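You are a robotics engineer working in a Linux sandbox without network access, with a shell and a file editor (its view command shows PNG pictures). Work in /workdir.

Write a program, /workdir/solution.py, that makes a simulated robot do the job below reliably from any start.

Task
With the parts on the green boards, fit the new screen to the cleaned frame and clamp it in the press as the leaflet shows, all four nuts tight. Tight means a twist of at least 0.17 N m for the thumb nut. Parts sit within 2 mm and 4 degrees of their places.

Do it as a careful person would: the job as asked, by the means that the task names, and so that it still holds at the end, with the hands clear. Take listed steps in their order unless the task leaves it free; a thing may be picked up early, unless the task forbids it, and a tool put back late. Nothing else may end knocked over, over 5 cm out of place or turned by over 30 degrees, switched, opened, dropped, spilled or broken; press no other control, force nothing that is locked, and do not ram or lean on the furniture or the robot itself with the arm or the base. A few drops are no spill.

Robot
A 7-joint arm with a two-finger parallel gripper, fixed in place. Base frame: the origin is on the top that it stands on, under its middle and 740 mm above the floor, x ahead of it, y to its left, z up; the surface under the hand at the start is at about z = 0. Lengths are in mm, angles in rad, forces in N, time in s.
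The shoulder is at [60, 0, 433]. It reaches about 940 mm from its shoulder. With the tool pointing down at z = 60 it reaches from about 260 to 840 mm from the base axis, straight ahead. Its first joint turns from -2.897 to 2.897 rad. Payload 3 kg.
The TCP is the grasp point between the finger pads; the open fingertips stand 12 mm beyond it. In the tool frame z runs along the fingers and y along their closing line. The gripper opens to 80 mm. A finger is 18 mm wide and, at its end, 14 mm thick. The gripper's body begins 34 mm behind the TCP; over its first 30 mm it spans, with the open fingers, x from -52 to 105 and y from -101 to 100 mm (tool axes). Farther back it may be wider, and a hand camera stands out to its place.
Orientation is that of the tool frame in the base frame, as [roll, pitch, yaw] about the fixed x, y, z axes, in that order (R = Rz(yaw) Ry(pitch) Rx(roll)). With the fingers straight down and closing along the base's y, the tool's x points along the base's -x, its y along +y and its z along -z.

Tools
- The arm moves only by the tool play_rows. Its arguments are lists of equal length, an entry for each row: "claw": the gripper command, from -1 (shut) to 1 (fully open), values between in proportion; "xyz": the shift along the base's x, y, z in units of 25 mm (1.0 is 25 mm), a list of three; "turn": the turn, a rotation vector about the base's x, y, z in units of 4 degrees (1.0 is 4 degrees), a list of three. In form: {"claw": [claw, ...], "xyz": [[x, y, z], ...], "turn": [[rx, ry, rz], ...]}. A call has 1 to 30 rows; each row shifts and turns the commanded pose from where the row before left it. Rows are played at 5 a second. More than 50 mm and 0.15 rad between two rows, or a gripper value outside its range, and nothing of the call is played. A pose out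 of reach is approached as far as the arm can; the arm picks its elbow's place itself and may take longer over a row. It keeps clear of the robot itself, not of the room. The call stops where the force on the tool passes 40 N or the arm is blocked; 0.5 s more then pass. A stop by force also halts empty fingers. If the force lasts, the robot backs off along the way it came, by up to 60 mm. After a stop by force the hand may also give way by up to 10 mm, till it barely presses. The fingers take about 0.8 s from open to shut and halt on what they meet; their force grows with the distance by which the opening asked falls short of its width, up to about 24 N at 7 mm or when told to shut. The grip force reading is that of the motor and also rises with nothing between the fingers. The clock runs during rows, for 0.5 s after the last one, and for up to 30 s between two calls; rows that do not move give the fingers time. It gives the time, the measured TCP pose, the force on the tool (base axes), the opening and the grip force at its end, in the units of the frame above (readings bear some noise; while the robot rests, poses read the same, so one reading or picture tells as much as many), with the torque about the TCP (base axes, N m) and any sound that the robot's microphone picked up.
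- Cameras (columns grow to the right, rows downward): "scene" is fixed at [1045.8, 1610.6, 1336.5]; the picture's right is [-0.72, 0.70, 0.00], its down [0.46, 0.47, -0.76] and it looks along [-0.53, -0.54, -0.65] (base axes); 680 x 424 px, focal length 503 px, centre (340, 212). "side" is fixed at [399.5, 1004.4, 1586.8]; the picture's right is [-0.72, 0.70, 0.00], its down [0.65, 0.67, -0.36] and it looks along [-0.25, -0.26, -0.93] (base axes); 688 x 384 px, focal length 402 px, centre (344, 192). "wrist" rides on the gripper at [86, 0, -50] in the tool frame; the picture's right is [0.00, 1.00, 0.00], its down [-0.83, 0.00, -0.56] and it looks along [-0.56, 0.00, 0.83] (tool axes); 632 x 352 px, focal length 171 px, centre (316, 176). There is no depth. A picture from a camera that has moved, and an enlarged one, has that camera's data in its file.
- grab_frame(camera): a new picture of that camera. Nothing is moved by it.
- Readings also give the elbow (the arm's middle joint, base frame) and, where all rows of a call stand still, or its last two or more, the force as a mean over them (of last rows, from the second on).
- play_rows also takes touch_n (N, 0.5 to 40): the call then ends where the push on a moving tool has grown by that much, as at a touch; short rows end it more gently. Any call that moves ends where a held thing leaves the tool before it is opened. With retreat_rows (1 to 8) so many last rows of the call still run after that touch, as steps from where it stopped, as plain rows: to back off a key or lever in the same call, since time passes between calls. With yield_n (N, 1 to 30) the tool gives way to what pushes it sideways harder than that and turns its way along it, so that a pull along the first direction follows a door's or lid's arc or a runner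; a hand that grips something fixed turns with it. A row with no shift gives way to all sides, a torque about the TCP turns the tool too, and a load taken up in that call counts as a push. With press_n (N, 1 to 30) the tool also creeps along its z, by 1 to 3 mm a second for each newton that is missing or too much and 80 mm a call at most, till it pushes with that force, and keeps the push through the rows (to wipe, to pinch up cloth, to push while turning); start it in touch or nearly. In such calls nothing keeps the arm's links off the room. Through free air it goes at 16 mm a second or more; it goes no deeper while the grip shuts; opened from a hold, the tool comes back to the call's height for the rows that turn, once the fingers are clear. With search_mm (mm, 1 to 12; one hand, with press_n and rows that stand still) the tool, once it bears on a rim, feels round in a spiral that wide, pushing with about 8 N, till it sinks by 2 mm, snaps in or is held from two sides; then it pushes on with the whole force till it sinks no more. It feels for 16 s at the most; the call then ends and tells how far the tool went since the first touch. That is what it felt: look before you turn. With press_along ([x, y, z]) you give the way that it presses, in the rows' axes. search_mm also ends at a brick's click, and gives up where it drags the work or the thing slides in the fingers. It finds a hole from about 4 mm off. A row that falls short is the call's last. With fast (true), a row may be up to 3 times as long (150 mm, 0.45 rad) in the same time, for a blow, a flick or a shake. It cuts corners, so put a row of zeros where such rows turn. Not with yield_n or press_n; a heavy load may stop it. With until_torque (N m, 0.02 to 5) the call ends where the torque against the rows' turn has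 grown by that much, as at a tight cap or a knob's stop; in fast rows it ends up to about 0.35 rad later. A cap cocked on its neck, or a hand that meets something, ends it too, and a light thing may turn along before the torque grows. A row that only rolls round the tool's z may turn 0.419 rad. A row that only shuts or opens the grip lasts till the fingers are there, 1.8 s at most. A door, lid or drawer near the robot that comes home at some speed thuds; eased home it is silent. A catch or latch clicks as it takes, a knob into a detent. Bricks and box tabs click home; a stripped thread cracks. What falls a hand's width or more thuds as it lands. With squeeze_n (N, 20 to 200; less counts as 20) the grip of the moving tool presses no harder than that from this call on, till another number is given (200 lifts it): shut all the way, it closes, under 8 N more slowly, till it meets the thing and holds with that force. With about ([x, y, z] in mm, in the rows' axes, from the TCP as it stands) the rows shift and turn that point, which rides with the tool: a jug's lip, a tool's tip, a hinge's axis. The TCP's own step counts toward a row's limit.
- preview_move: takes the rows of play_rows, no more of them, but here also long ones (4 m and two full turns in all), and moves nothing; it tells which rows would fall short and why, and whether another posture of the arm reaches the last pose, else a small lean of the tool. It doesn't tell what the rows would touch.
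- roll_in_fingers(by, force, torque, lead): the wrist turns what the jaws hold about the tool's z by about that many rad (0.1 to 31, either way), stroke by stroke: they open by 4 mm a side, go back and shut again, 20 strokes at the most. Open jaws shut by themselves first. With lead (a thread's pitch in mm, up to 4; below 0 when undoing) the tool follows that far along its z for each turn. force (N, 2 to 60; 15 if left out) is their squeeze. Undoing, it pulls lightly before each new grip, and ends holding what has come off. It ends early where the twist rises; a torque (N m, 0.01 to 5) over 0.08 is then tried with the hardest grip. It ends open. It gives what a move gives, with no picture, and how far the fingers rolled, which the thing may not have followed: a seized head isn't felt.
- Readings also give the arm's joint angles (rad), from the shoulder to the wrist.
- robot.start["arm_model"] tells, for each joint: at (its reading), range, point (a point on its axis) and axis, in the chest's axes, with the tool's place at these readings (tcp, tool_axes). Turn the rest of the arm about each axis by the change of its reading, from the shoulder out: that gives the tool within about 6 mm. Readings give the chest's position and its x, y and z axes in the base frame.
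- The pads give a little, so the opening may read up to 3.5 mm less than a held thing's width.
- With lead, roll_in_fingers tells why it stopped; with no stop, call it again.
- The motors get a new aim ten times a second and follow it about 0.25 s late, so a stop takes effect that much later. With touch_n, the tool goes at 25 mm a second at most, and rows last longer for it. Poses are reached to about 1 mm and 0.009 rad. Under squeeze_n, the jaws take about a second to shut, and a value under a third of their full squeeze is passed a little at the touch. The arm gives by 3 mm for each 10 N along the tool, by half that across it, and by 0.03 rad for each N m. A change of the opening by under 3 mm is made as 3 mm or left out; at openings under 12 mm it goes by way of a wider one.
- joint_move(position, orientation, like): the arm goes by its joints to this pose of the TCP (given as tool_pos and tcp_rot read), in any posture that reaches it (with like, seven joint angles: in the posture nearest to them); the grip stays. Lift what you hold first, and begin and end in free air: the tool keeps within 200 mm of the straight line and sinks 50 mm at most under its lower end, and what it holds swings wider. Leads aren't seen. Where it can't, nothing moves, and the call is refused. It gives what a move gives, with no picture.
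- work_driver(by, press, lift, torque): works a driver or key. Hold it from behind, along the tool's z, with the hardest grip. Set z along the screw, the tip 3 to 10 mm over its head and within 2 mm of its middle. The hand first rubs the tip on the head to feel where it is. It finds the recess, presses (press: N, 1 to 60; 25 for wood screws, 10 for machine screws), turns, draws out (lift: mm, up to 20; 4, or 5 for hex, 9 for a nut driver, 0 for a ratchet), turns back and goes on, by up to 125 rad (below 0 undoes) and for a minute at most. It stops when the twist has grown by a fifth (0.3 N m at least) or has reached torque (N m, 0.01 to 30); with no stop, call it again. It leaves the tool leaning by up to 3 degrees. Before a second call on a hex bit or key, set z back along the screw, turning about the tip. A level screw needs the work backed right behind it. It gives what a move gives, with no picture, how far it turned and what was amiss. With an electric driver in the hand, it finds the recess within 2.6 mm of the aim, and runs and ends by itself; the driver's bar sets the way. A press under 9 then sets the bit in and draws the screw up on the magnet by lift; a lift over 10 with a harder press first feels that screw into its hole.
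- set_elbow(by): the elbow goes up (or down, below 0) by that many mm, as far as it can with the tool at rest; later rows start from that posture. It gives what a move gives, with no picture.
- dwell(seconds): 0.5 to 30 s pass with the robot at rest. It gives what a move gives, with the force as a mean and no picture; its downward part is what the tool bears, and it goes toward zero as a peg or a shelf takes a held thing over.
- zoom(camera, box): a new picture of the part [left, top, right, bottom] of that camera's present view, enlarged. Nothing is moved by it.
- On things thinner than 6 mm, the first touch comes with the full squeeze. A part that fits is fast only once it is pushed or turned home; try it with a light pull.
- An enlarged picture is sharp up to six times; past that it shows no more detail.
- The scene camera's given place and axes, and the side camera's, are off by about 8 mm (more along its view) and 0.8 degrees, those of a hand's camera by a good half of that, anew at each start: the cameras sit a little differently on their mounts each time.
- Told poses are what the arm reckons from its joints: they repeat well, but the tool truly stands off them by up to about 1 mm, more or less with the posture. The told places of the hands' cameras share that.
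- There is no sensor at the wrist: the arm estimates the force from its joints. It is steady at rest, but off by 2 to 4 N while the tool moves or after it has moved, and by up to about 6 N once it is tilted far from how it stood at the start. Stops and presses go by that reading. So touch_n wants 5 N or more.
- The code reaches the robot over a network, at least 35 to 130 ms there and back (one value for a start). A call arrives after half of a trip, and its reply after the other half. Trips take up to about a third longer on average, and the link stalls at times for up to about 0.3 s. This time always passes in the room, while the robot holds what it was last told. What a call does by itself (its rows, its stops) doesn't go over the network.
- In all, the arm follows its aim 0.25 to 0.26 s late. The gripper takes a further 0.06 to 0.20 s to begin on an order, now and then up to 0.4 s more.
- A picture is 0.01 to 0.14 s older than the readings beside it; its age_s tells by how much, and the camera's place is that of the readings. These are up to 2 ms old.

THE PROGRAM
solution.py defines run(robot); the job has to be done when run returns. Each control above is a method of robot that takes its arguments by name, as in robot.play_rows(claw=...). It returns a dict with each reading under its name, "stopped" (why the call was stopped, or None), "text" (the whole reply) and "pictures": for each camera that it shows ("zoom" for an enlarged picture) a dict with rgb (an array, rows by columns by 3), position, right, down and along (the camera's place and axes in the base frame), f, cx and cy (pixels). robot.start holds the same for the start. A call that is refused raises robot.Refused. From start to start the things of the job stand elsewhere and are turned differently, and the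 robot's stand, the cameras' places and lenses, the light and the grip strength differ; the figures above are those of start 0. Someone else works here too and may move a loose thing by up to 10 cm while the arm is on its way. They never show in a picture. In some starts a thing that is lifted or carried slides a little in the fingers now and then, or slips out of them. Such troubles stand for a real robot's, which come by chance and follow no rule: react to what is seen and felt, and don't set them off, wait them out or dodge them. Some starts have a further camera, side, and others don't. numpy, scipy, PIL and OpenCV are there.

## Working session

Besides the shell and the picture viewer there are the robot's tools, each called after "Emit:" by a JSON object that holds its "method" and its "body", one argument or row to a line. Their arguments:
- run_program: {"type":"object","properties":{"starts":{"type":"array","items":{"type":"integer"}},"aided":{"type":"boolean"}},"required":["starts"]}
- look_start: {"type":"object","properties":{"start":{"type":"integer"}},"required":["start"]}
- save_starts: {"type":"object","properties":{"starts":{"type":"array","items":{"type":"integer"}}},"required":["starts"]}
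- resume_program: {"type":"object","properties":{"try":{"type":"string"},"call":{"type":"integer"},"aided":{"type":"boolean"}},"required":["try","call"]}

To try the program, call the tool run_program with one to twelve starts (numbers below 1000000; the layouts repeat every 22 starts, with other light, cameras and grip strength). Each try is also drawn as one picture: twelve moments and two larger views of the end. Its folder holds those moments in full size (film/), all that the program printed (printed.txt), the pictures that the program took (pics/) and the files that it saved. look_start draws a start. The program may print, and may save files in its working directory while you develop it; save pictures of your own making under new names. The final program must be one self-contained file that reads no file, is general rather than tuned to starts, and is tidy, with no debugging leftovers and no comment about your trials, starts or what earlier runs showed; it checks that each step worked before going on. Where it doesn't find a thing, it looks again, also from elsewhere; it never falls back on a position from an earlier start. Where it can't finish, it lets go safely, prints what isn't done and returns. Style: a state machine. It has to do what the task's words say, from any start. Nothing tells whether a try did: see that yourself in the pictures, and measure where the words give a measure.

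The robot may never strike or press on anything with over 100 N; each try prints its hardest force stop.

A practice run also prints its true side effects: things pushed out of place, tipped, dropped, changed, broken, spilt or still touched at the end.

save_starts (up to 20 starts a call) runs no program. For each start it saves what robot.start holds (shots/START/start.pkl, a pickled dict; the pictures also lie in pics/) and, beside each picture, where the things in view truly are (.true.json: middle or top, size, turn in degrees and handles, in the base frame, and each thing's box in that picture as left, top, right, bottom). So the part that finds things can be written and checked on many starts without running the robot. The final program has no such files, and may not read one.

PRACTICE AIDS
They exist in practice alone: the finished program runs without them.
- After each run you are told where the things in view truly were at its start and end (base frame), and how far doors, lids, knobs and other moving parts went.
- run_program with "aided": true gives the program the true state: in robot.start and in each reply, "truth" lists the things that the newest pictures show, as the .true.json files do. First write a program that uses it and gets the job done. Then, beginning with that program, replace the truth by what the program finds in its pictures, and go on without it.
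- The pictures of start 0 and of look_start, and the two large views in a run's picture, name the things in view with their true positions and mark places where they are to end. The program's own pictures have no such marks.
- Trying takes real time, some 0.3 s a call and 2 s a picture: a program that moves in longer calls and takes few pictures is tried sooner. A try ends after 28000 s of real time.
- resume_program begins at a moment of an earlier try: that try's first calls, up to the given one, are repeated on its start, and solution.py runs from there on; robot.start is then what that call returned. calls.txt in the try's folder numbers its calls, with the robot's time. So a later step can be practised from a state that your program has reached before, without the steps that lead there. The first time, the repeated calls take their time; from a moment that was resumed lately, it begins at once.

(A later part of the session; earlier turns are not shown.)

Emit:
{"method": "run_program", "body": {
  "starts": [46,47,49,56,57,58,59,63,20,21,30,39],
  "aided": true
}}

```text
start 46: the program ran to its end; ended at 1163 s after 658 calls; force stops 0; side effects: none; picture: runs/048_start46/film.png
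truly, at the start (base frame, mm): cleaned phone frame middle [215.0, 680.0, 17.0], turned -93.0 degrees; replacement screen middle [293.0, 676.0, 15.0], turned -93.0 degrees; pressure pad middle [380.0, 220.0, 17.0], turned 0.0 degrees; press plate middle [347.0, 728.0, 30.0], turned -53.0 degrees; end stop middle [374.0, 429.0, 9.0], turned 52.0 degrees; end stop middle [312.0, 127.0, 14.0], turned 79.0 degrees; stop sleeve middle [199.0, 310.0, 8.0], turned 19.0 degrees; stop sleeve middle [207.0, 79.0, 13.0], turned 64.0 degrees; thumb nut middle [405.0, 541.0, 8.0], turned -21.0 degrees; thumb nut middle [182.0, 366.0, 8.0], turned 55.0 degrees; thumb nut middle [114.0, 419.0, 8.0], turned 139.0 degrees
truly, at the end (base frame, mm): cleaned phone frame middle [295.0, 406.0, 16.0], turned -90.0 degrees; selfie camera middle [190.0, 216.0, 15.0], turned -90.0 degrees; earpiece middle [190.0, 166.0, 15.0], turned -90.0 degrees; fingerprint reader middle [331.0, 22.0, 7.0], turned 2.0 degrees; replacement screen middle [294.0, 676.0, 14.0], turned -92.0 degrees; pressure pad middle [380.0, 220.0, 17.0], turned 0.0 degrees; press plate middle [79.0, 615.0, 16.0], turned 90.0 degrees; end stop middle [295.0, 482.0, 14.0], turned 90.0 degrees; end stop middle [295.0, 328.0, 14.0], turned 90.0 degrees; stop sleeve middle [207.0, 79.0, 13.0], turned 64.0 degrees; stop sleeve middle [403.0, 362.0, 8.0], turned -135.0 degrees; stop sleeve middle [418.0, 316.0, 8.0], turned -116.0 degrees; thumb nut middle [405.0, 541.0, 8.0], turned -21.0 degrees; thumb nut middle [182.0, 366.0, 8.0], turned 55.0 degrees; thumb nut middle [114.0, 419.0, 8.0], turned 139.0 degrees; board cover plate middle [350.0, -19.0, 14.0], turned -94.0 degrees
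266 Trouble: the fingerprint reader isn't felt where it was seen
290 Trouble: the fingerprint reader isn't felt where it was seen
314 Trouble: the fingerprint reader isn't felt where it was seen
341 Trouble: the fingerprint reader isn't felt where it was seen
366 Trouble: the fingerprint reader isn't felt where it was seen
388 Trouble: the fingerprint reader isn't felt where it was seen
414 Trouble: the fingerprint reader isn't felt where it was seen
438 Trouble: the fingerprint reader isn't felt where it was seen
462 Trouble: the fingerprint reader isn't felt where it was seen
487 Trouble: the fingerprint reader isn't felt where it was seen
513 Trouble: the fingerprint reader isn't felt where it was seen
535 Trouble: the fingerprint reader isn't felt where it was seen
560 Trouble: the fingerprint reader isn't felt where it was seen
582 Trouble: the fingerprint reader isn't felt where it was seen
607 Trouble: the fingerprint reader isn't felt where it was seen
633 Trouble: the fingerprint reader isn't felt where it was seen
657 Trouble: the fingerprint reader isn't felt where it was seen
657 Not done: the fingerprint reader, the earpiece, the selfie camera, the screen, the pad, the sleeve, the sleeve, the sleeve, the sleeve, the plate, the thumb nut, the thumb nut, the thumb nut, the thumb nut, the last tightening of the nuts
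peak 212 calls 658 cpu 568 t 1163.0

start 47: the program ran to its end; ended at 1202 s after 682 calls; force stops 0; side effects: none; picture: runs/048_start47/film.png
truly, at the start (base frame, mm): cleaned phone frame middle [111.0, 723.0, 17.0], turned -76.0 degrees; fingerprint reader middle [263.0, 283.0, 7.0], turned -57.0 degrees; replacement screen middle [187.0, 742.0, 14.0], turned -76.0 degrees; pressure pad middle [382.0, 325.0, 17.0], turned 0.0 degrees; press plate middle [261.0, 795.0, 29.0], turned -126.0 degrees; end stop middle [402.0, 208.0, 14.0], turned 35.0 degrees; end stop middle [315.0, 202.0, 14.0], turned 25.0 degrees; stop sleeve middle [447.0, 617.0, 8.0], turned 159.0 degrees; stop sleeve middle [398.0, 542.0, 8.0], turned -91.0 degrees; stop sleeve middle [205.0, 460.0, 8.0], turned -59.0 degrees; thumb nut middle [411.0, 463.0, 8.0], turned 109.0 degrees; thumb nut middle [140.0, 533.0, 8.0], turned -88.0 degrees; thumb nut middle [555.0, 264.0, 8.0], turned -153.0 degrees; thumb nut middle [379.0, 406.0, 8.0], turned -129.0 degrees; wide green parts board middle [310.0, 273.0, 7.0], turned -90.0 degrees; board cover plate middle [340.0, 107.0, 14.0], turned -90.0 degrees
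truly, at the end (base frame, mm): cleaned phone frame middle [295.0, 506.0, 16.0], turned -90.0 degrees; earpiece middle [192.0, 273.0, 15.0], turned -90.0 degrees; fingerprint reader middle [263.0, 283.0, 7.0], turned -57.0 degrees; replacement screen middle [187.0, 742.0, 14.0], turned -76.0 degrees; pressure pad middle [382.0, 325.0, 17.0], turned 0.0 degrees; press plate middle [-11.0, 603.0, 16.0], turned -90.0 degrees; end stop middle [295.0, 428.0, 14.0], turned 90.0 degrees; end stop middle [295.0, 582.0, 14.0], turned 90.0 degrees; stop sleeve middle [197.0, 528.0, 8.0], turned 45.0 degrees; stop sleeve middle [447.0, 617.0, 8.0], turned 159.0 degrees; stop sleeve middle [398.0, 542.0, 8.0], turned -91.0 degrees; stop sleeve middle [205.0, 460.0, 8.0], turned -59.0 degrees; thumb nut middle [411.0, 463.0, 8.0], turned 109.0 degrees; thumb nut middle [140.0, 533.0, 8.0], turned -88.0 degrees; thumb nut middle [379.0, 406.0, 8.0], turned -129.0 degrees; wide green parts board middle [310.0, 273.0, 7.0], turned -90.0 degrees
112 Trouble: the end stop isn't where it was
333 Trouble: the fingerprint reader isn't felt where it was seen
355 Trouble: the fingerprint reader isn't felt where it was seen
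376 Trouble: the fingerprint reader isn't felt where it was seen
399 Trouble: the fingerprint reader isn't felt where it was seen
419 Trouble: the fingerprint reader isn't felt where it was seen
440 Trouble: the fingerprint reader isn't felt where it was seen
462 Trouble: the fingerprint reader isn't felt where it was seen
485 Trouble: the fingerprint reader isn't felt where it was seen
508 Trouble: the fingerprint reader isn't felt where it was seen
530 Trouble: the fingerprint reader isn't felt where it was seen
550 Trouble: the fingerprint reader isn't felt where it was seen
572 Trouble: the fingerprint reader isn't felt where it was seen
593 Trouble: the fingerprint reader isn't felt where it was seen
615 Trouble: the fingerprint reader isn't felt where it was seen
637 Trouble: the fingerprint reader isn't felt where it was seen
660 Trouble: the fingerprint reader isn't felt where it was seen
681 Trouble: the fingerprint reader isn't felt where it was seen
681 Not done: the fingerprint reader, the earpiece, the selfie camera, the screen, the pad, the sleeve, the sleeve, the sleeve, the sleeve, the plate, the thumb nut, the thumb nut, the thumb nut, the thumb nut, the last tightening of the nuts
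peak 225 calls 682 cpu 651 t 1202.2

start 49: the program ran to its end; ended at 1315 s after 704 calls; force stops 0; side effects: none; picture: runs/048_start49/film.png
truly, at the start (base frame, mm): cleaned phone frame middle [628.0, 414.0, 17.0], turned -147.0 degrees; fingerprint reader middle [391.0, 198.0, 2.0], turned -32.0 degrees; replacement screen middle [670.0, 348.0, 14.0], turned -147.0 degrees; pressure pad middle [429.0, -40.0, 17.0], turned -45.0 degrees; press plate middle [707.0, 312.0, 30.0], turned -172.0 degrees; end stop middle [364.0, 153.0, 9.0], turned 46.0 degrees; end stop middle [400.0, -107.0, 14.0], turned 50.0 degrees; stop sleeve middle [592.0, 59.0, 8.0], turned 108.0 degrees; stop sleeve middle [361.0, -54.0, 13.0], turned 92.0 degrees; stop sleeve middle [504.0, 40.0, 8.0], turned 105.0 degrees; thumb nut middle [348.0, 255.0, 8.0], turned 90.0 degrees; leaflet middle [710.0, -38.0, 133.0], turned -135.0 degrees; wide green parts board middle [342.0, -26.0, 7.0], turned -135.0 degrees; narrow green parts board middle [682.0, 330.0, 7.0], turned -147.0 degrees
truly, at the end (base frame, mm): cleaned phone frame middle [495.0, 148.0, 16.0], turned -135.0 degrees; fingerprint reader middle [391.0, 198.0, 2.0], turned -32.0 degrees; replacement screen middle [670.0, 348.0, 14.0], turned -147.0 degrees; pressure pad middle [429.0, -40.0, 17.0], turned -45.0 degrees; press plate middle [449.0, 358.0, 16.0], turned 104.0 degrees; end stop middle [549.0, 203.0, 14.0], turned -135.0 degrees; end stop middle [440.0, 94.0, 14.0], turned -135.0 degrees; stop sleeve middle [592.0, 59.0, 8.0], turned 108.0 degrees; stop sleeve middle [504.0, 40.0, 8.0], turned 105.0 degrees; thumb nut middle [214.0, 284.0, 8.0], turned 83.0 degrees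; thumb nut middle [348.0, 255.0, 8.0], turned 90.0 degrees; thumb nut middle [281.0, 199.0, 8.0], turned -43.0 degrees; wide green parts board middle [342.0, -26.0, 7.0], turned -135.0 degrees; narrow green parts board middle [682.0, 330.0, 7.0], turned -147.0 degrees; leaflet middle [710.0, -38.0, 133.0], turned -135.0 degrees; small blue parts board middle [209.0, -159.0, 7.0], turned -135.0 degrees
167 Trouble: the end stop isn't where it was
359 Trouble: the fingerprint reader isn't felt where it was seen
380 Trouble: the fingerprint reader isn't felt where it was seen
401 Trouble: the fingerprint reader isn't felt where it was seen
423 Trouble: the fingerprint reader isn't felt where it was seen
445 Trouble: the fingerprint reader isn't felt where it was seen
465 Trouble: the fingerprint reader isn't felt where it was seen
489 Trouble: the fingerprint reader isn't felt where it was seen
510 Trouble: the fingerprint reader isn't felt where it was seen
531 Trouble: the fingerprint reader isn't felt where it was seen
552 Trouble: the fingerprint reader isn't felt where it was seen
573 Trouble: the fingerprint reader isn't felt where it was seen
594 Trouble: the fingerprint reader isn't felt where it was seen
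616 Trouble: the fingerprint reader isn't felt where it was seen
637 Trouble: the fingerprint reader isn't felt where it was seen
660 Trouble: the fingerprint reader isn't felt where it was seen
682 Trouble: the fingerprint reader isn't felt where it was seen
703 Trouble: the fingerprint reader isn't felt where it was seen
703 Not done: the fingerprint reader, the earpiece, the selfie camera, the screen, the pad, the sleeve, the sleeve, the sleeve, the sleeve, the plate, the thumb nut, the thumb nut, the thumb nut, the thumb nut, the last tightening of the nuts
peak 212 calls 704 cpu 690 t 1314.8

start 56: the program ran to its end; ended at 643 s after 236 calls; force stops 0; side effects: none; picture: runs/048_start56/film.png
truly, at the start (base frame, mm): cleaned phone frame middle [684.0, 544.0, 17.0], turned -144.0 degrees; earpiece middle [329.0, 199.0, 15.0], turned -135.0 degrees; fingerprint reader middle [433.0, 81.0, 7.0], turned -124.0 degrees; replacement screen middle [730.0, 481.0, 14.0], turned -144.0 degrees; pressure pad middle [500.0, 101.0, 17.0], turned -45.0 degrees; press plate middle [782.0, 454.0, 30.0], turned -29.0 degrees; end stop middle [438.0, 196.0, 14.0], turned 46.0 degrees; end stop middle [568.0, -23.0, 9.0], turned 166.0 degrees; stop sleeve middle [475.0, 369.0, 8.0], turned -140.0 degrees; stop sleeve middle [599.0, 135.0, 8.0], turned 79.0 degrees; stop sleeve middle [208.0, 300.0, 8.0], turned 87.0 degrees; stop sleeve middle [410.0, 301.0, 8.0], turned -56.0 degrees; thumb nut middle [390.0, 418.0, 8.0], turned -73.0 degrees; thumb nut middle [532.0, 401.0, 8.0], turned -97.0 degrees; thumb nut middle [621.0, 176.0, 8.0], turned -59.0 degrees; thumb nut middle [343.0, 87.0, 13.0], turned 91.0 degrees
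truly, at the end (base frame, mm): cleaned phone frame middle [684.0, 544.0, 17.0], turned -144.0 degrees; selfie camera middle [364.0, 234.0, 15.0], turned -135.0 degrees; earpiece middle [329.0, 199.0, 15.0], turned -135.0 degrees; fingerprint reader middle [433.0, 81.0, 7.0], turned -124.0 degrees; replacement screen middle [730.0, 481.0, 14.0], turned -144.0 degrees; pressure pad middle [500.0, 101.0, 17.0], turned -45.0 degrees; press plate middle [429.0, 522.0, 16.0], turned 166.0 degrees; end stop middle [356.0, 136.0, 13.0], turned 47.0 degrees; end stop middle [568.0, -23.0, 9.0], turned 166.0 degrees; stop sleeve middle [475.0, 369.0, 8.0], turned -140.0 degrees; stop sleeve middle [599.0, 135.0, 8.0], turned 79.0 degrees; stop sleeve middle [410.0, 301.0, 8.0], turned -56.0 degrees; thumb nut middle [390.0, 418.0, 8.0], turned -73.0 degrees; thumb nut middle [532.0, 401.0, 8.0], turned -97.0 degrees; thumb nut middle [621.0, 176.0, 8.0], turned -59.0 degrees; thumb nut middle [343.0, 87.0, 13.0], turned 91.0 degrees
112 Trouble: the end stop isn't where it was
146 Trouble: there is no way to take hold of the end stop
155 Trouble: there is no way to take hold of the end stop
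164 Trouble: there is no way to take hold of the end stop
173 Trouble: there is no way to take hold of the end stop
182 Trouble: there is no way to take hold of the end stop
191 Trouble: there is no way to take hold of the end stop
200 Trouble: there is no way to take hold of the end stop
209 Trouble: there is no way to take hold of the end stop
218 Trouble: there is no way to take hold of the end stop
227 Trouble: there is no way to take hold of the end stop
236 Trouble: there is no way to take hold of the end stop
    return None not in ways and self.arm.can_follow(sum(ways[:count], []))
                                ~~~~~~~~~~~~~~~~~~~^^^^^^^^^^^^^^^^^^^^^^^
  File "solution.py", line 1098, in can_follow
    reply = self.robot.preview_move(claw=[self.claw] * len(rows), xyz=(rows[:, :3] / 25).tolist(),
                                    turn=(np.degrees(rows[:, 3:]) / 4).tolist())
  File "solution.py", line 2501, in call
    if s.n > CAP or time.process_time() > CPUCAP: raise RuntimeError('dev cap')
                                                  ^^^^^^^^^^^^^^^^^^^^^^^^^^^^^
RuntimeError: dev cap

peak 204 calls 236 cpu 1363 t 643.1

start 57: the program ran to its end; ended at 1070 s after 600 calls; force stops 0; side effects: none; picture: runs/048_start57/film.png
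truly, at the start (base frame, mm): cleaned phone frame middle [110.0, 774.0, 17.0], turned -61.0 degrees; selfie camera middle [192.0, 423.0, 15.0], turned -90.0 degrees; earpiece middle [192.0, 373.0, 15.0], turned -90.0 degrees; fingerprint reader middle [193.0, 636.0, 2.0], turned 103.0 degrees; replacement screen middle [178.0, 812.0, 14.0], turned -61.0 degrees; pressure pad middle [382.0, 425.0, 17.0], turned 0.0 degrees; press plate middle [217.0, 807.0, 30.0], turned 106.0 degrees; end stop middle [252.0, 358.0, 14.0], turned -128.0 degrees; end stop middle [215.0, 582.0, 9.0], turned -124.0 degrees; stop sleeve middle [234.0, 404.0, 13.0], turned 40.0 degrees; stop sleeve middle [408.0, 590.0, 8.0], turned 104.0 degrees; stop sleeve middle [486.0, 286.0, 8.0], turned 3.0 degrees; stop sleeve middle [265.0, 281.0, 13.0], turned -70.0 degrees; thumb nut middle [558.0, 361.0, 8.0], turned -40.0 degrees; thumb nut middle [175.0, 466.0, 13.0], turned 77.0 degrees; thumb nut middle [100.0, 571.0, 8.0], turned 36.0 degrees
truly, at the end (base frame, mm): cleaned phone frame middle [295.0, 605.0, 16.0], turned -90.0 degrees; selfie camera middle [192.0, 423.0, 15.0], turned -90.0 degrees; earpiece middle [192.0, 373.0, 15.0], turned -90.0 degrees; fingerprint reader middle [193.0, 636.0, 2.0], turned 103.0 degrees; replacement screen middle [178.0, 812.0, 14.0], turned -61.0 degrees; pressure pad middle [382.0, 425.0, 17.0], turned 0.0 degrees; press plate middle [-18.0, 608.0, 16.0], turned -90.0 degrees; end stop middle [295.0, 682.0, 14.0], turned -90.0 degrees; end stop middle [295.0, 528.0, 14.0], turned -90.0 degrees; stop sleeve middle [234.0, 404.0, 13.0], turned 40.0 degrees; stop sleeve middle [486.0, 286.0, 8.0], turned 3.0 degrees; stop sleeve middle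 [265.0, 281.0, 13.0], turned -70.0 degrees; thumb nut middle [558.0, 361.0, 8.0], turned -40.0 degrees; thumb nut middle [175.0, 466.0, 13.0], turned 77.0 degrees; thumb nut middle [100.0, 571.0, 8.0], turned 36.0 degrees; thumb nut middle [131.0, 330.0, 8.0], turned 128.0 degrees
260 Trouble: the fingerprint reader isn't felt where it was seen
281 Trouble: the fingerprint reader isn't felt where it was seen
302 Trouble: the fingerprint reader isn't felt where it was seen
323 Trouble: the fingerprint reader isn't felt where it was seen
344 Trouble: the fingerprint reader isn't felt where it was seen
366 Trouble: the fingerprint reader isn't felt where it was seen
389 Trouble: the fingerprint reader isn't felt where it was seen
409 Trouble: the fingerprint reader isn't felt where it was seen
430 Trouble: the fingerprint reader isn't felt where it was seen
450 Trouble: the fingerprint reader isn't felt where it was seen
471 Trouble: the fingerprint reader isn't felt where it was seen
493 Trouble: the fingerprint reader isn't felt where it was seen
514 Trouble: the fingerprint reader isn't felt where it was seen
536 Trouble: the fingerprint reader isn't felt where it was seen
557 Trouble: the fingerprint reader isn't felt where it was seen
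577 Trouble: the fingerprint reader isn't felt where it was seen
599 Trouble: the fingerprint reader isn't felt where it was seen
599 Not done: the fingerprint reader, the earpiece, the selfie camera, the screen, the pad, the sleeve, the sleeve, the sleeve, the sleeve, the plate, the thumb nut, the thumb nut, the thumb nut, the thumb nut, the last tightening of the nuts
peak 213 calls 600 cpu 597 t 1069.8

start 58: the program ran to its end; ended at 1058 s after 589 calls; force stops 0; side effects: none; picture: runs/048_start58/film.png
truly, at the start (base frame, mm): cleaned phone frame middle [588.0, 602.0, 17.0], turned -128.0 degrees; selfie camera middle [358.0, 247.0, 15.0], turned -137.0 degrees; replacement screen middle [650.0, 555.0, 14.0], turned -128.0 degrees; pressure pad middle [488.0, 109.0, 17.0], turned -47.0 degrees; press plate middle [726.0, 538.0, 30.0], turned -54.0 degrees; end stop middle [470.0, 307.0, 9.0], turned -10.0 degrees; end stop middle [362.0, 54.0, 14.0], turned -66.0 degrees; stop sleeve middle [675.0, 306.0, 8.0], turned -44.0 degrees; stop sleeve middle [369.0, 212.0, 13.0], turned 124.0 degrees; thumb nut middle [408.0, 104.0, 13.0], turned 112.0 degrees; thumb nut middle [440.0, 7.0, 13.0], turned -57.0 degrees; thumb nut middle [375.0, 355.0, 8.0], turned 49.0 degrees; thumb nut middle [704.0, 261.0, 8.0], turned 33.0 degrees; camera glass middle [354.0, -92.0, 15.0], turned -135.0 degrees; board cover plate middle [316.0, -23.0, 14.0], turned -135.0 degrees; wide green parts board middle [401.0, 126.0, 7.0], turned -137.0 degrees
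truly, at the end (base frame, mm): cleaned phone frame middle [566.0, 291.0, 16.0], turned -135.0 degrees; earpiece middle [321.0, 213.0, 15.0], turned -137.0 degrees; fingerprint reader middle [201.0, 261.0, 2.0], turned -52.0 degrees; replacement screen middle [650.0, 555.0, 14.0], turned -128.0 degrees; pressure pad middle [488.0, 109.0, 17.0], turned -47.0 degrees; press plate middle [423.0, 495.0, 16.0], turned -73.0 degrees; end stop middle [511.0, 236.0, 14.0], turned 45.0 degrees; end stop middle [620.0, 345.0, 14.0], turned 45.0 degrees; stop sleeve middle [369.0, 212.0, 13.0], turned 124.0 degrees; stop sleeve middle [220.0, 330.0, 8.0], turned 52.0 degrees; thumb nut middle [408.0, 104.0, 13.0], turned 112.0 degrees; thumb nut middle [440.0, 7.0, 13.0], turned -57.0 degrees; thumb nut middle [375.0, 355.0, 8.0], turned 49.0 degrees; thumb nut middle [704.0, 261.0, 8.0], turned 33.0 degrees; ear speaker middle [228.0, 93.0, 16.0], turned -135.0 degrees; front camera middle [198.0, 64.0, 16.0], turned -135.0 degrees
262 Trouble: the fingerprint reader isn't felt where it was seen
282 Trouble: the fingerprint reader isn't felt where it was seen
304 Trouble: the fingerprint reader isn't felt where it was seen
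325 Trouble: the fingerprint reader isn't felt where it was seen
345 Trouble: the fingerprint reader isn't felt where it was seen
365 Trouble: the fingerprint reader isn't felt where it was seen
386 Trouble: the fingerprint reader isn't felt where it was seen
406 Trouble: the fingerprint reader isn't felt where it was seen
426 Trouble: the fingerprint reader isn't felt where it was seen
447 Trouble: the fingerprint reader isn't felt where it was seen
467 Trouble: the fingerprint reader isn't felt where it was seen
487 Trouble: the fingerprint reader isn't felt where it was seen
507 Trouble: the fingerprint reader isn't felt where it was seen
527 Trouble: the fingerprint reader isn't felt where it was seen
547 Trouble: the fingerprint reader isn't felt where it was seen
568 Trouble: the fingerprint reader isn't felt where it was seen
588 Trouble: the fingerprint reader isn't felt where it was seen
588 Not done: the fingerprint reader, the earpiece, the selfie camera, the screen, the pad, the sleeve, the sleeve, the sleeve, the sleeve, the plate, the thumb nut, the thumb nut, the thumb nut, the thumb nut, the last tightening of the nuts
peak 207 calls 589 cpu 584 t 1057.5

start 59: the program ran to its end; ended at 1121 s after 638 calls; force stops 0; side effects: none; picture: runs/048_start59/film.png
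truly, at the start (base frame, mm): cleaned phone frame middle [698.0, 416.0, 17.0], turned -143.0 degrees; fingerprint reader middle [416.0, -98.0, 7.0], turned -28.0 degrees; replacement screen middle [745.0, 354.0, 14.0], turned -143.0 degrees; pressure pad middle [500.0, -40.0, 17.0], turned -45.0 degrees; press plate middle [514.0, 244.0, 23.0], turned 12.0 degrees; end stop middle [449.0, -88.0, 16.0], turned -135.0 degrees; end stop middle [598.0, 2.0, 9.0], turned 106.0 degrees; stop sleeve middle [237.0, 62.0, 8.0], turned 107.0 degrees; stop sleeve middle [311.0, 168.0, 8.0], turned -88.0 degrees; stop sleeve middle [341.0, -51.0, 13.0], turned -158.0 degrees; thumb nut middle [472.0, -160.0, 13.0], turned 61.0 degrees; thumb nut middle [319.0, 22.0, 13.0], turned 45.0 degrees; thumb nut middle [687.0, 74.0, 8.0], turned -84.0 degrees; thumb nut middle [351.0, 223.0, 8.0], turned -89.0 degrees
truly, at the end (base frame, mm): cleaned phone frame middle [566.0, 149.0, 16.0], turned -135.0 degrees; selfie camera middle [364.0, 93.0, 15.0], turned -135.0 degrees; earpiece middle [329.0, 57.0, 15.0], turned -135.0 degrees; fingerprint reader middle [416.0, -98.0, 7.0], turned -28.0 degrees; replacement screen middle [745.0, 354.0, 14.0], turned -143.0 degrees; pressure pad middle [500.0, -40.0, 17.0], turned -45.0 degrees; press plate middle [455.0, 380.0, 16.0], turned 14.0 degrees; end stop middle [511.0, 94.0, 14.0], turned 45.0 degrees; end stop middle [620.0, 203.0, 14.0], turned -135.0 degrees; stop sleeve middle [237.0, 62.0, 8.0], turned 107.0 degrees; stop sleeve middle [311.0, 168.0, 8.0], turned -88.0 degrees; stop sleeve middle [341.0, -51.0, 13.0], turned -158.0 degrees; thumb nut middle [472.0, -160.0, 13.0], turned 61.0 degrees; thumb nut middle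 [319.0, 22.0, 13.0], turned 45.0 degrees; thumb nut middle [687.0, 74.0, 8.0], turned -84.0 degrees; thumb nut middle [351.0, 223.0, 8.0], turned -89.0 degrees
292 Trouble: the fingerprint reader isn't felt where it was seen
313 Trouble: the fingerprint reader isn't felt where it was seen
335 Trouble: the fingerprint reader isn't felt where it was seen
355 Trouble: the fingerprint reader isn't felt where it was seen
376 Trouble: the fingerprint reader isn't felt where it was seen
401 Trouble: the fingerprint reader isn't felt where it was seen
422 Trouble: the fingerprint reader isn't felt where it was seen
444 Trouble: the fingerprint reader isn't felt where it was seen
465 Trouble: the fingerprint reader isn't felt where it was seen
486 Trouble: the fingerprint reader isn't felt where it was seen
507 Trouble: the fingerprint reader isn't felt where it was seen
528 Trouble: the fingerprint reader isn't felt where it was seen
550 Trouble: the fingerprint reader isn't felt where it was seen
573 Trouble: the fingerprint reader isn't felt where it was seen
594 Trouble: the fingerprint reader isn't felt where it was seen
615 Trouble: the fingerprint reader isn't felt where it was seen
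637 Trouble: the fingerprint reader isn't felt where it was seen
637 Not done: the fingerprint reader, the earpiece, the selfie camera, the screen, the pad, the sleeve, the sleeve, the sleeve, the sleeve, the plate, the thumb nut, the thumb nut, the thumb nut, the thumb nut, the last tightening of the nuts
peak 211 calls 638 cpu 571 t 1120.8

start 63: the program ran to its end; ended at 1356 s after 634 calls; force stops 0; side effects: none; picture: runs/048_start63/film.png
truly, at the start (base frame, mm): cleaned phone frame middle [485.0, -686.0, 17.0], turned 133.0 degrees; replacement screen middle [428.0, -740.0, 14.0], turned 133.0 degrees; pressure pad middle [30.0, -500.0, 17.0], turned -135.0 degrees; press plate middle [391.0, -780.0, 30.0], turned -9.0 degrees; end stop middle [193.0, -253.0, 9.0], turned 67.0 degrees; end stop middle [129.0, -402.0, 14.0], turned -33.0 degrees; stop sleeve middle [235.0, -453.0, 8.0], turned 96.0 degrees; stop sleeve middle [254.0, -481.0, 8.0], turned 45.0 degrees; stop sleeve middle [165.0, -416.0, 13.0], turned 177.0 degrees; thumb nut middle [-99.0, -566.0, 8.0], turned 49.0 degrees; thumb nut middle [381.0, -287.0, 8.0], turned 150.0 degrees; thumb nut middle [126.0, -599.0, 8.0], turned -150.0 degrees; thumb nut middle [158.0, -477.0, 8.0], turned 85.0 degrees; camera glass middle [-163.0, -354.0, 15.0], turned 135.0 degrees; board cover plate middle [-94.0, -316.0, 14.0], turned 135.0 degrees; dock cover plate middle [-142.0, -282.0, 14.0], turned 135.0 degrees
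truly, at the end (base frame, mm): cleaned phone frame middle [220.0, -566.0, 16.0], turned 135.0 degrees; fingerprint reader middle [93.0, -203.0, 2.0], turned 52.0 degrees; replacement screen middle [428.0, -740.0, 14.0], turned 133.0 degrees; pressure pad middle [30.0, -500.0, 17.0], turned -135.0 degrees; press plate middle [372.0, -442.0, 16.0], turned 16.0 degrees; end stop middle [165.0, -511.0, 14.0], turned 135.0 degrees; end stop middle [274.0, -620.0, 14.0], turned -45.0 degrees; thumb nut middle [381.0, -287.0, 8.0], turned 150.0 degrees; thumb nut middle [126.0, -599.0, 8.0], turned -150.0 degrees; ear speaker middle [23.0, -228.0, 16.0], turned 135.0 degrees; front camera middle [-7.0, -198.0, 16.0], turned 135.0 degrees; main camera middle [-37.0, -168.0, 17.0], turned 135.0 degrees; green main board middle [-39.0, -272.0, 15.0], turned 135.0 degrees; wide camera middle [-64.0, -196.0, 17.0], turned 135.0 degrees; chip shield middle [-87.0, -235.0, 13.0], turned 135.0 degrees; small blue parts board middle [-88.0, -279.0, 7.0], turned 135.0 degrees
255 Trouble: the fingerprint reader isn't felt where it was seen
279 Trouble: the fingerprint reader isn't felt where it was seen
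303 Trouble: the fingerprint reader isn't felt where it was seen
327 Trouble: the fingerprint reader isn't felt where it was seen
351 Trouble: the fingerprint reader isn't felt where it was seen
375 Trouble: the fingerprint reader isn't felt where it was seen
399 Trouble: the fingerprint reader isn't felt where it was seen
423 Trouble: the fingerprint reader isn't felt where it was seen
447 Trouble: the fingerprint reader isn't felt where it was seen
471 Trouble: the fingerprint reader isn't felt where it was seen
495 Trouble: the fingerprint reader isn't felt where it was seen
519 Trouble: the fingerprint reader isn't felt where it was seen
541 Trouble: the fingerprint reader isn't felt where it was seen
565 Trouble: the fingerprint reader isn't felt where it was seen
587 Trouble: the fingerprint reader isn't felt where it was seen
611 Trouble: the fingerprint reader isn't felt where it was seen
633 Trouble: the fingerprint reader isn't felt where it was seen
633 Not done: the fingerprint reader, the earpiece, the selfie camera, the screen, the pad, the sleeve, the sleeve, the sleeve, the sleeve, the plate, the thumb nut, the thumb nut, the thumb nut, the thumb nut, the last tightening of the nuts
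peak 210 calls 634 cpu 753 t 1355.7

start 20: the program ran to its end; ended at 457 s after 138 calls; force stops 0; side effects: none; picture: runs/048_start20/film.png
truly, at the start (base frame, mm): cleaned phone frame middle [675.0, 430.0, 17.0], turned -137.0 degrees; replacement screen middle [730.0, 373.0, 23.0], turned -136.0 degrees; pressure pad middle [488.0, 26.0, 17.0], turned -46.0 degrees; press plate middle [815.0, 379.0, 26.0], turned 122.0 degrees; end stop middle [412.0, 3.0, 14.0], turned -140.0 degrees; end stop middle [598.0, 150.0, 9.0], turned -62.0 degrees; stop sleeve middle [435.0, 339.0, 8.0], turned -80.0 degrees; stop sleeve middle [315.0, 223.0, 8.0], turned 23.0 degrees; stop sleeve middle [269.0, 68.0, 13.0], turned 138.0 degrees; thumb nut middle [685.0, 152.0, 8.0], turned -123.0 degrees; thumb nut middle [558.0, 76.0, 8.0], turned -132.0 degrees; thumb nut middle [618.0, 54.0, 8.0], turned 94.0 degrees; thumb nut middle [551.0, 351.0, 8.0], turned 73.0 degrees
truly, at the end (base frame, mm): cleaned phone frame middle [675.0, 430.0, 17.0], turned -137.0 degrees; replacement screen middle [730.0, 373.0, 23.0], turned -136.0 degrees; pressure pad middle [488.0, 26.0, 17.0], turned -46.0 degrees; press plate middle [815.0, 379.0, 26.0], turned 122.0 degrees; end stop middle [598.0, 150.0, 9.0], turned -62.0 degrees; thumb nut middle [685.0, 152.0, 8.0], turned -123.0 degrees; thumb nut middle [551.0, 351.0, 8.0], turned 73.0 degrees; narrow green parts board middle [744.0, 357.0, 7.0], turned -137.0 degrees; leaflet middle [780.0, 33.0, 133.0], turned -135.0 degrees
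68 Trouble: there is no way to take hold of the plate
75 Trouble: there is no way to take hold of the plate
82 Trouble: there is no way to take hold of the plate
89 Trouble: there is no way to take hold of the plate
96 Trouble: there is no way to take hold of the plate
103 Trouble: there is no way to take hold of the plate
110 Trouble: there is no way to take hold of the plate
117 Trouble: there is no way to take hold of the plate
124 Trouble: there is no way to take hold of the plate
131 Trouble: there is no way to take hold of the plate
138 Trouble: there is no way to take hold of the plate
    return None not in ways and self.arm.can_follow(sum(ways[:count], []))
                                ~~~~~~~~~~~~~~~~~~~^^^^^^^^^^^^^^^^^^^^^^^
  File "solution.py", line 1098, in can_follow
    reply = self.robot.preview_move(claw=[self.claw] * len(rows), xyz=(rows[:, :3] / 25).tolist(),
                                    turn=(np.degrees(rows[:, 3:]) / 4).tolist())
  File "solution.py", line 2501, in call
    if s.n > CAP or time.process_time() > CPUCAP: raise RuntimeError('dev cap')
                                                  ^^^^^^^^^^^^^^^^^^^^^^^^^^^^^
RuntimeError: dev cap

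peak 206 calls 138 cpu 1334 t 456.7

start 21: the program ran to its end; ended at 1828 s after 925 calls; force stops 0; side effects: none; picture: runs/048_start21/film.png
truly, at the start (base frame, mm): cleaned phone frame middle [659.0, 486.0, 17.0], turned -119.0 degrees; selfie camera middle [399.0, 199.0, 15.0], turned -135.0 degrees; earpiece middle [364.0, 163.0, 15.0], turned -135.0 degrees; fingerprint reader middle [541.0, -18.0, 7.0], turned 151.0 degrees; replacement screen middle [727.0, 449.0, 14.0], turned -119.0 degrees; pressure pad middle [535.0, 66.0, 17.0], turned -45.0 degrees; press plate middle [777.0, 343.0, 27.0], turned 18.0 degrees; end stop middle [643.0, 96.0, 9.0], turned 41.0 degrees; end stop middle [501.0, -71.0, 11.0], turned -154.0 degrees; stop sleeve middle [533.0, 382.0, 8.0], turned 147.0 degrees; stop sleeve middle [655.0, 196.0, 8.0], turned 90.0 degrees; stop sleeve middle [518.0, 302.0, 8.0], turned -38.0 degrees; stop sleeve middle [500.0, 339.0, 8.0], turned -58.0 degrees; thumb nut middle [600.0, 131.0, 8.0], turned -124.0 degrees; thumb nut middle [375.0, 330.0, 8.0], turned 52.0 degrees; thumb nut middle [700.0, 180.0, 8.0], turned 128.0 degrees
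truly, at the end (base frame, mm): cleaned phone frame middle [601.0, 255.0, 16.0], turned -135.0 degrees; selfie camera middle [399.0, 199.0, 15.0], turned -135.0 degrees; earpiece middle [364.0, 163.0, 15.0], turned -135.0 degrees; fingerprint reader middle [570.0, 224.0, 17.0], turned -137.0 degrees; replacement screen middle [728.0, 449.0, 14.0], turned -119.0 degrees; pressure pad middle [535.0, 66.0, 17.0], turned -45.0 degrees; press plate middle [470.0, 460.0, 16.0], turned 45.0 degrees; end stop middle [547.0, 200.0, 14.0], turned -135.0 degrees; end stop middle [655.0, 309.0, 14.0], turned -135.0 degrees; stop sleeve middle [533.0, 382.0, 8.0], turned 147.0 degrees; stop sleeve middle [518.0, 302.0, 8.0], turned -38.0 degrees; stop sleeve middle [500.0, 339.0, 8.0], turned -58.0 degrees; thumb nut middle [600.0, 131.0, 8.0], turned -124.0 degrees; thumb nut middle [375.0, 330.0, 8.0], turned 52.0 degrees; thumb nut middle [700.0, 180.0, 8.0], turned 128.0 degrees; thumb nut middle [483.0, 271.0, 8.0], turned -79.0 degrees
255 Trouble: the fingerprint reader isn't felt where it was seen
285 Trouble: the fingerprint reader isn't felt where it was seen
308 Trouble: the fingerprint reader isn't felt where it was seen
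339 Trouble: the fingerprint reader isn't felt where it was seen
363 Trouble: the fingerprint reader isn't felt where it was seen
386 Trouble: the fingerprint reader isn't felt where it was seen
416 Trouble: the fingerprint reader isn't felt where it was seen
446 Trouble: the fingerprint reader isn't felt where it was seen
476 Trouble: the fingerprint reader isn't felt where it was seen
505 Trouble: the fingerprint reader isn't felt where it was seen
590 Trouble: the earpiece isn't felt where it was seen
609 Trouble: the earpiece isn't felt where it was seen
630 Trouble: the earpiece isn't felt where it was seen
651 Trouble: the earpiece isn't felt where it was seen
672 Trouble: the earpiece isn't felt where it was seen
693 Trouble: the earpiece isn't felt where it was seen
714 Trouble: the earpiece isn't felt where it was seen
735 Trouble: the earpiece isn't felt where it was seen
756 Trouble: the earpiece isn't felt where it was seen
777 Trouble: the earpiece isn't felt where it was seen
798 Trouble: the earpiece isn't felt where it was seen
819 Trouble: the earpiece isn't felt where it was seen
840 Trouble: the earpiece isn't felt where it was seen
861 Trouble: the earpiece isn't felt where it was seen
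882 Trouble: the earpiece isn't felt where it was seen
903 Trouble: the earpiece isn't felt where it was seen
924 Trouble: the earpiece isn't felt where it was seen
924 Not done: the earpiece, the selfie camera, the screen, the pad, the sleeve, the sleeve, the sleeve, the sleeve, the plate, the thumb nut, the thumb nut, the thumb nut, the thumb nut, the last tightening of the nuts
peak 219 calls 925 cpu 973 t 1827.5

start 30: the program ran to its end; ended at 1074 s after 598 calls; force stops 0; side effects: none; picture: runs/048_start30/film.png
truly, at the start (base frame, mm): cleaned phone frame middle [223.0, 739.0, 17.0], turned -92.0 degrees; selfie camera middle [192.0, 323.0, 15.0], turned -90.0 degrees; earpiece middle [192.0, 273.0, 15.0], turned -90.0 degrees; fingerprint reader middle [383.0, 96.0, 7.0], turned -158.0 degrees; replacement screen middle [300.0, 737.0, 14.0], turned -92.0 degrees; pressure pad middle [382.0, 325.0, 17.0], turned 0.0 degrees; press plate middle [381.0, 780.0, 29.0], turned -148.0 degrees; end stop middle [212.0, 420.0, 9.0], turned -50.0 degrees; end stop middle [317.0, 248.0, 14.0], turned -77.0 degrees; stop sleeve middle [269.0, 610.0, 7.0], turned 74.0 degrees; thumb nut middle [216.0, 534.0, 8.0], turned 146.0 degrees; thumb nut middle [394.0, 527.0, 8.0], turned -141.0 degrees; thumb nut middle [402.0, 450.0, 8.0], turned 110.0 degrees; wide green parts board middle [310.0, 273.0, 7.0], turned -90.0 degrees; leaflet middle [579.0, 525.0, 133.0], turned -90.0 degrees; board cover plate middle [308.0, 85.0, 14.0], turned -88.0 degrees
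truly, at the end (base frame, mm): cleaned phone frame middle [295.0, 506.0, 16.0], turned -90.0 degrees; fingerprint reader middle [383.0, 96.0, 7.0], turned -158.0 degrees; replacement screen middle [301.0, 737.0, 14.0], turned -91.0 degrees; pressure pad middle [382.0, 325.0, 17.0], turned 0.0 degrees; press plate middle [59.0, 614.0, 16.0], turned -123.0 degrees; end stop middle [295.0, 428.0, 14.0], turned 90.0 degrees; end stop middle [295.0, 582.0, 14.0], turned -90.0 degrees; thumb nut middle [216.0, 534.0, 8.0], turned 146.0 degrees; thumb nut middle [394.0, 527.0, 8.0], turned -141.0 degrees; thumb nut middle [402.0, 450.0, 8.0], turned 110.0 degrees; camera glass middle [384.0, 66.0, 15.0], turned -88.0 degrees; board cover plate middle [308.0, 85.0, 14.0], turned -88.0 degrees; dock cover plate middle [321.0, 28.0, 14.0], turned -88.0 degrees; small blue parts board middle [279.0, 62.0, 7.0], turned -88.0 degrees; green main board middle [238.0, 91.0, 15.0], turned -88.0 degrees; chip shield middle [248.0, 31.0, 13.0], turned -88.0 degrees
251 Trouble: the fingerprint reader isn't felt where it was seen
271 Trouble: the fingerprint reader isn't felt where it was seen
293 Trouble: the fingerprint reader isn't felt where it was seen
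315 Trouble: the fingerprint reader isn't felt where it was seen
337 Trouble: the fingerprint reader isn't felt where it was seen
358 Trouble: the fingerprint reader isn't felt where it was seen
379 Trouble: the fingerprint reader isn't felt where it was seen
403 Trouble: the fingerprint reader isn't felt where it was seen
426 Trouble: the fingerprint reader isn't felt where it was seen
449 Trouble: the fingerprint reader isn't felt where it was seen
470 Trouble: the fingerprint reader isn't felt where it was seen
491 Trouble: the fingerprint reader isn't felt where it was seen
512 Trouble: the fingerprint reader isn't felt where it was seen
535 Trouble: the fingerprint reader isn't felt where it was seen
556 Trouble: the fingerprint reader isn't felt where it was seen
577 Trouble: the fingerprint reader isn't felt where it was seen
597 Trouble: the fingerprint reader isn't felt where it was seen
597 Not done: the fingerprint reader, the earpiece, the selfie camera, the screen, the pad, the sleeve, the sleeve, the sleeve, the sleeve, the plate, the thumb nut, the thumb nut, the thumb nut, the thumb nut, the last tightening of the nuts
peak 212 calls 598 cpu 597 t 1073.8

start 39: the program ran to its end; ended at 1175 s after 604 calls; force stops 0; side effects: none; picture: runs/048_start39/film.png
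truly, at the start (base frame, mm): cleaned phone frame middle [130.0, 732.0, 17.0], turned -79.0 degrees; selfie camera middle [201.0, 320.0, 15.0], turned -90.0 degrees; earpiece middle [200.0, 270.0, 15.0], turned -90.0 degrees; fingerprint reader middle [361.0, 560.0, 2.0], turned 48.0 degrees; replacement screen middle [206.0, 748.0, 14.0], turned -79.0 degrees; pressure pad middle [391.0, 321.0, 17.0], turned 0.0 degrees; press plate middle [291.0, 803.0, 29.0], turned 112.0 degrees; end stop middle [259.0, 250.0, 14.0], turned 33.0 degrees; end stop middle [445.0, 209.0, 14.0], turned -174.0 degrees; stop sleeve middle [428.0, 595.0, 8.0], turned -151.0 degrees; stop sleeve middle [402.0, 490.0, 8.0], turned 142.0 degrees; thumb nut middle [423.0, 540.0, 8.0], turned -56.0 degrees; thumb nut middle [400.0, 446.0, 8.0], turned -136.0 degrees; wide green parts board middle [318.0, 269.0, 7.0], turned -90.0 degrees; board cover plate middle [340.0, 107.0, 14.0], turned -90.0 degrees; green main board middle [270.0, 115.0, 15.0], turned -90.0 degrees
truly, at the end (base frame, mm): cleaned phone frame middle [295.0, 505.0, 16.0], turned -90.0 degrees; fingerprint reader middle [361.0, 560.0, 2.0], turned 48.0 degrees; replacement screen middle [206.0, 748.0, 14.0], turned -79.0 degrees; pressure pad middle [391.0, 321.0, 17.0], turned 0.0 degrees; press plate middle [6.0, 613.0, 16.0], turned 89.0 degrees; end stop middle [295.0, 428.0, 14.0], turned -90.0 degrees; end stop middle [295.0, 582.0, 14.0], turned -90.0 degrees; stop sleeve middle [428.0, 595.0, 8.0], turned -151.0 degrees; stop sleeve middle [402.0, 490.0, 8.0], turned 142.0 degrees; thumb nut middle [423.0, 540.0, 8.0], turned -56.0 degrees; thumb nut middle [400.0, 446.0, 8.0], turned -136.0 degrees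; leaflet middle [579.0, 525.0, 133.0], turned -90.0 degrees; narrow green parts board middle [228.0, 752.0, 7.0], turned -79.0 degrees; wide green parts board middle [318.0, 269.0, 7.0], turned -90.0 degrees
262 Trouble: the fingerprint reader isn't felt where it was seen
282 Trouble: the fingerprint reader isn't felt where it was seen
302 Trouble: the fingerprint reader isn't felt where it was seen
322 Trouble: the fingerprint reader isn't felt where it was seen
342 Trouble: the fingerprint reader isn't felt where it was seen
362 Trouble: the fingerprint reader isn't felt where it was seen
382 Trouble: the fingerprint reader isn't felt where it was seen
402 Trouble: the fingerprint reader isn't felt where it was seen
422 Trouble: the fingerprint reader isn't felt where it was seen
449 Trouble: the fingerprint reader isn't felt where it was seen
469 Trouble: the fingerprint reader isn't felt where it was seen
489 Trouble: the fingerprint reader isn't felt where it was seen
516 Trouble: the fingerprint reader isn't felt where it was seen
536 Trouble: the fingerprint reader isn't felt where it was seen
556 Trouble: the fingerprint reader isn't felt where it was seen
576 Trouble: the fingerprint reader isn't felt where it was seen
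603 Trouble: the fingerprint reader isn't felt where it was seen
603 Not done: the fingerprint reader, the earpiece, the selfie camera, the screen, the pad, the sleeve, the sleeve, the sleeve, the sleeve, the plate, the thumb nut, the thumb nut, the thumb nut, the thumb nut, the last tightening of the nuts
peak 212 calls 604 cpu 689 t 1175.2
```

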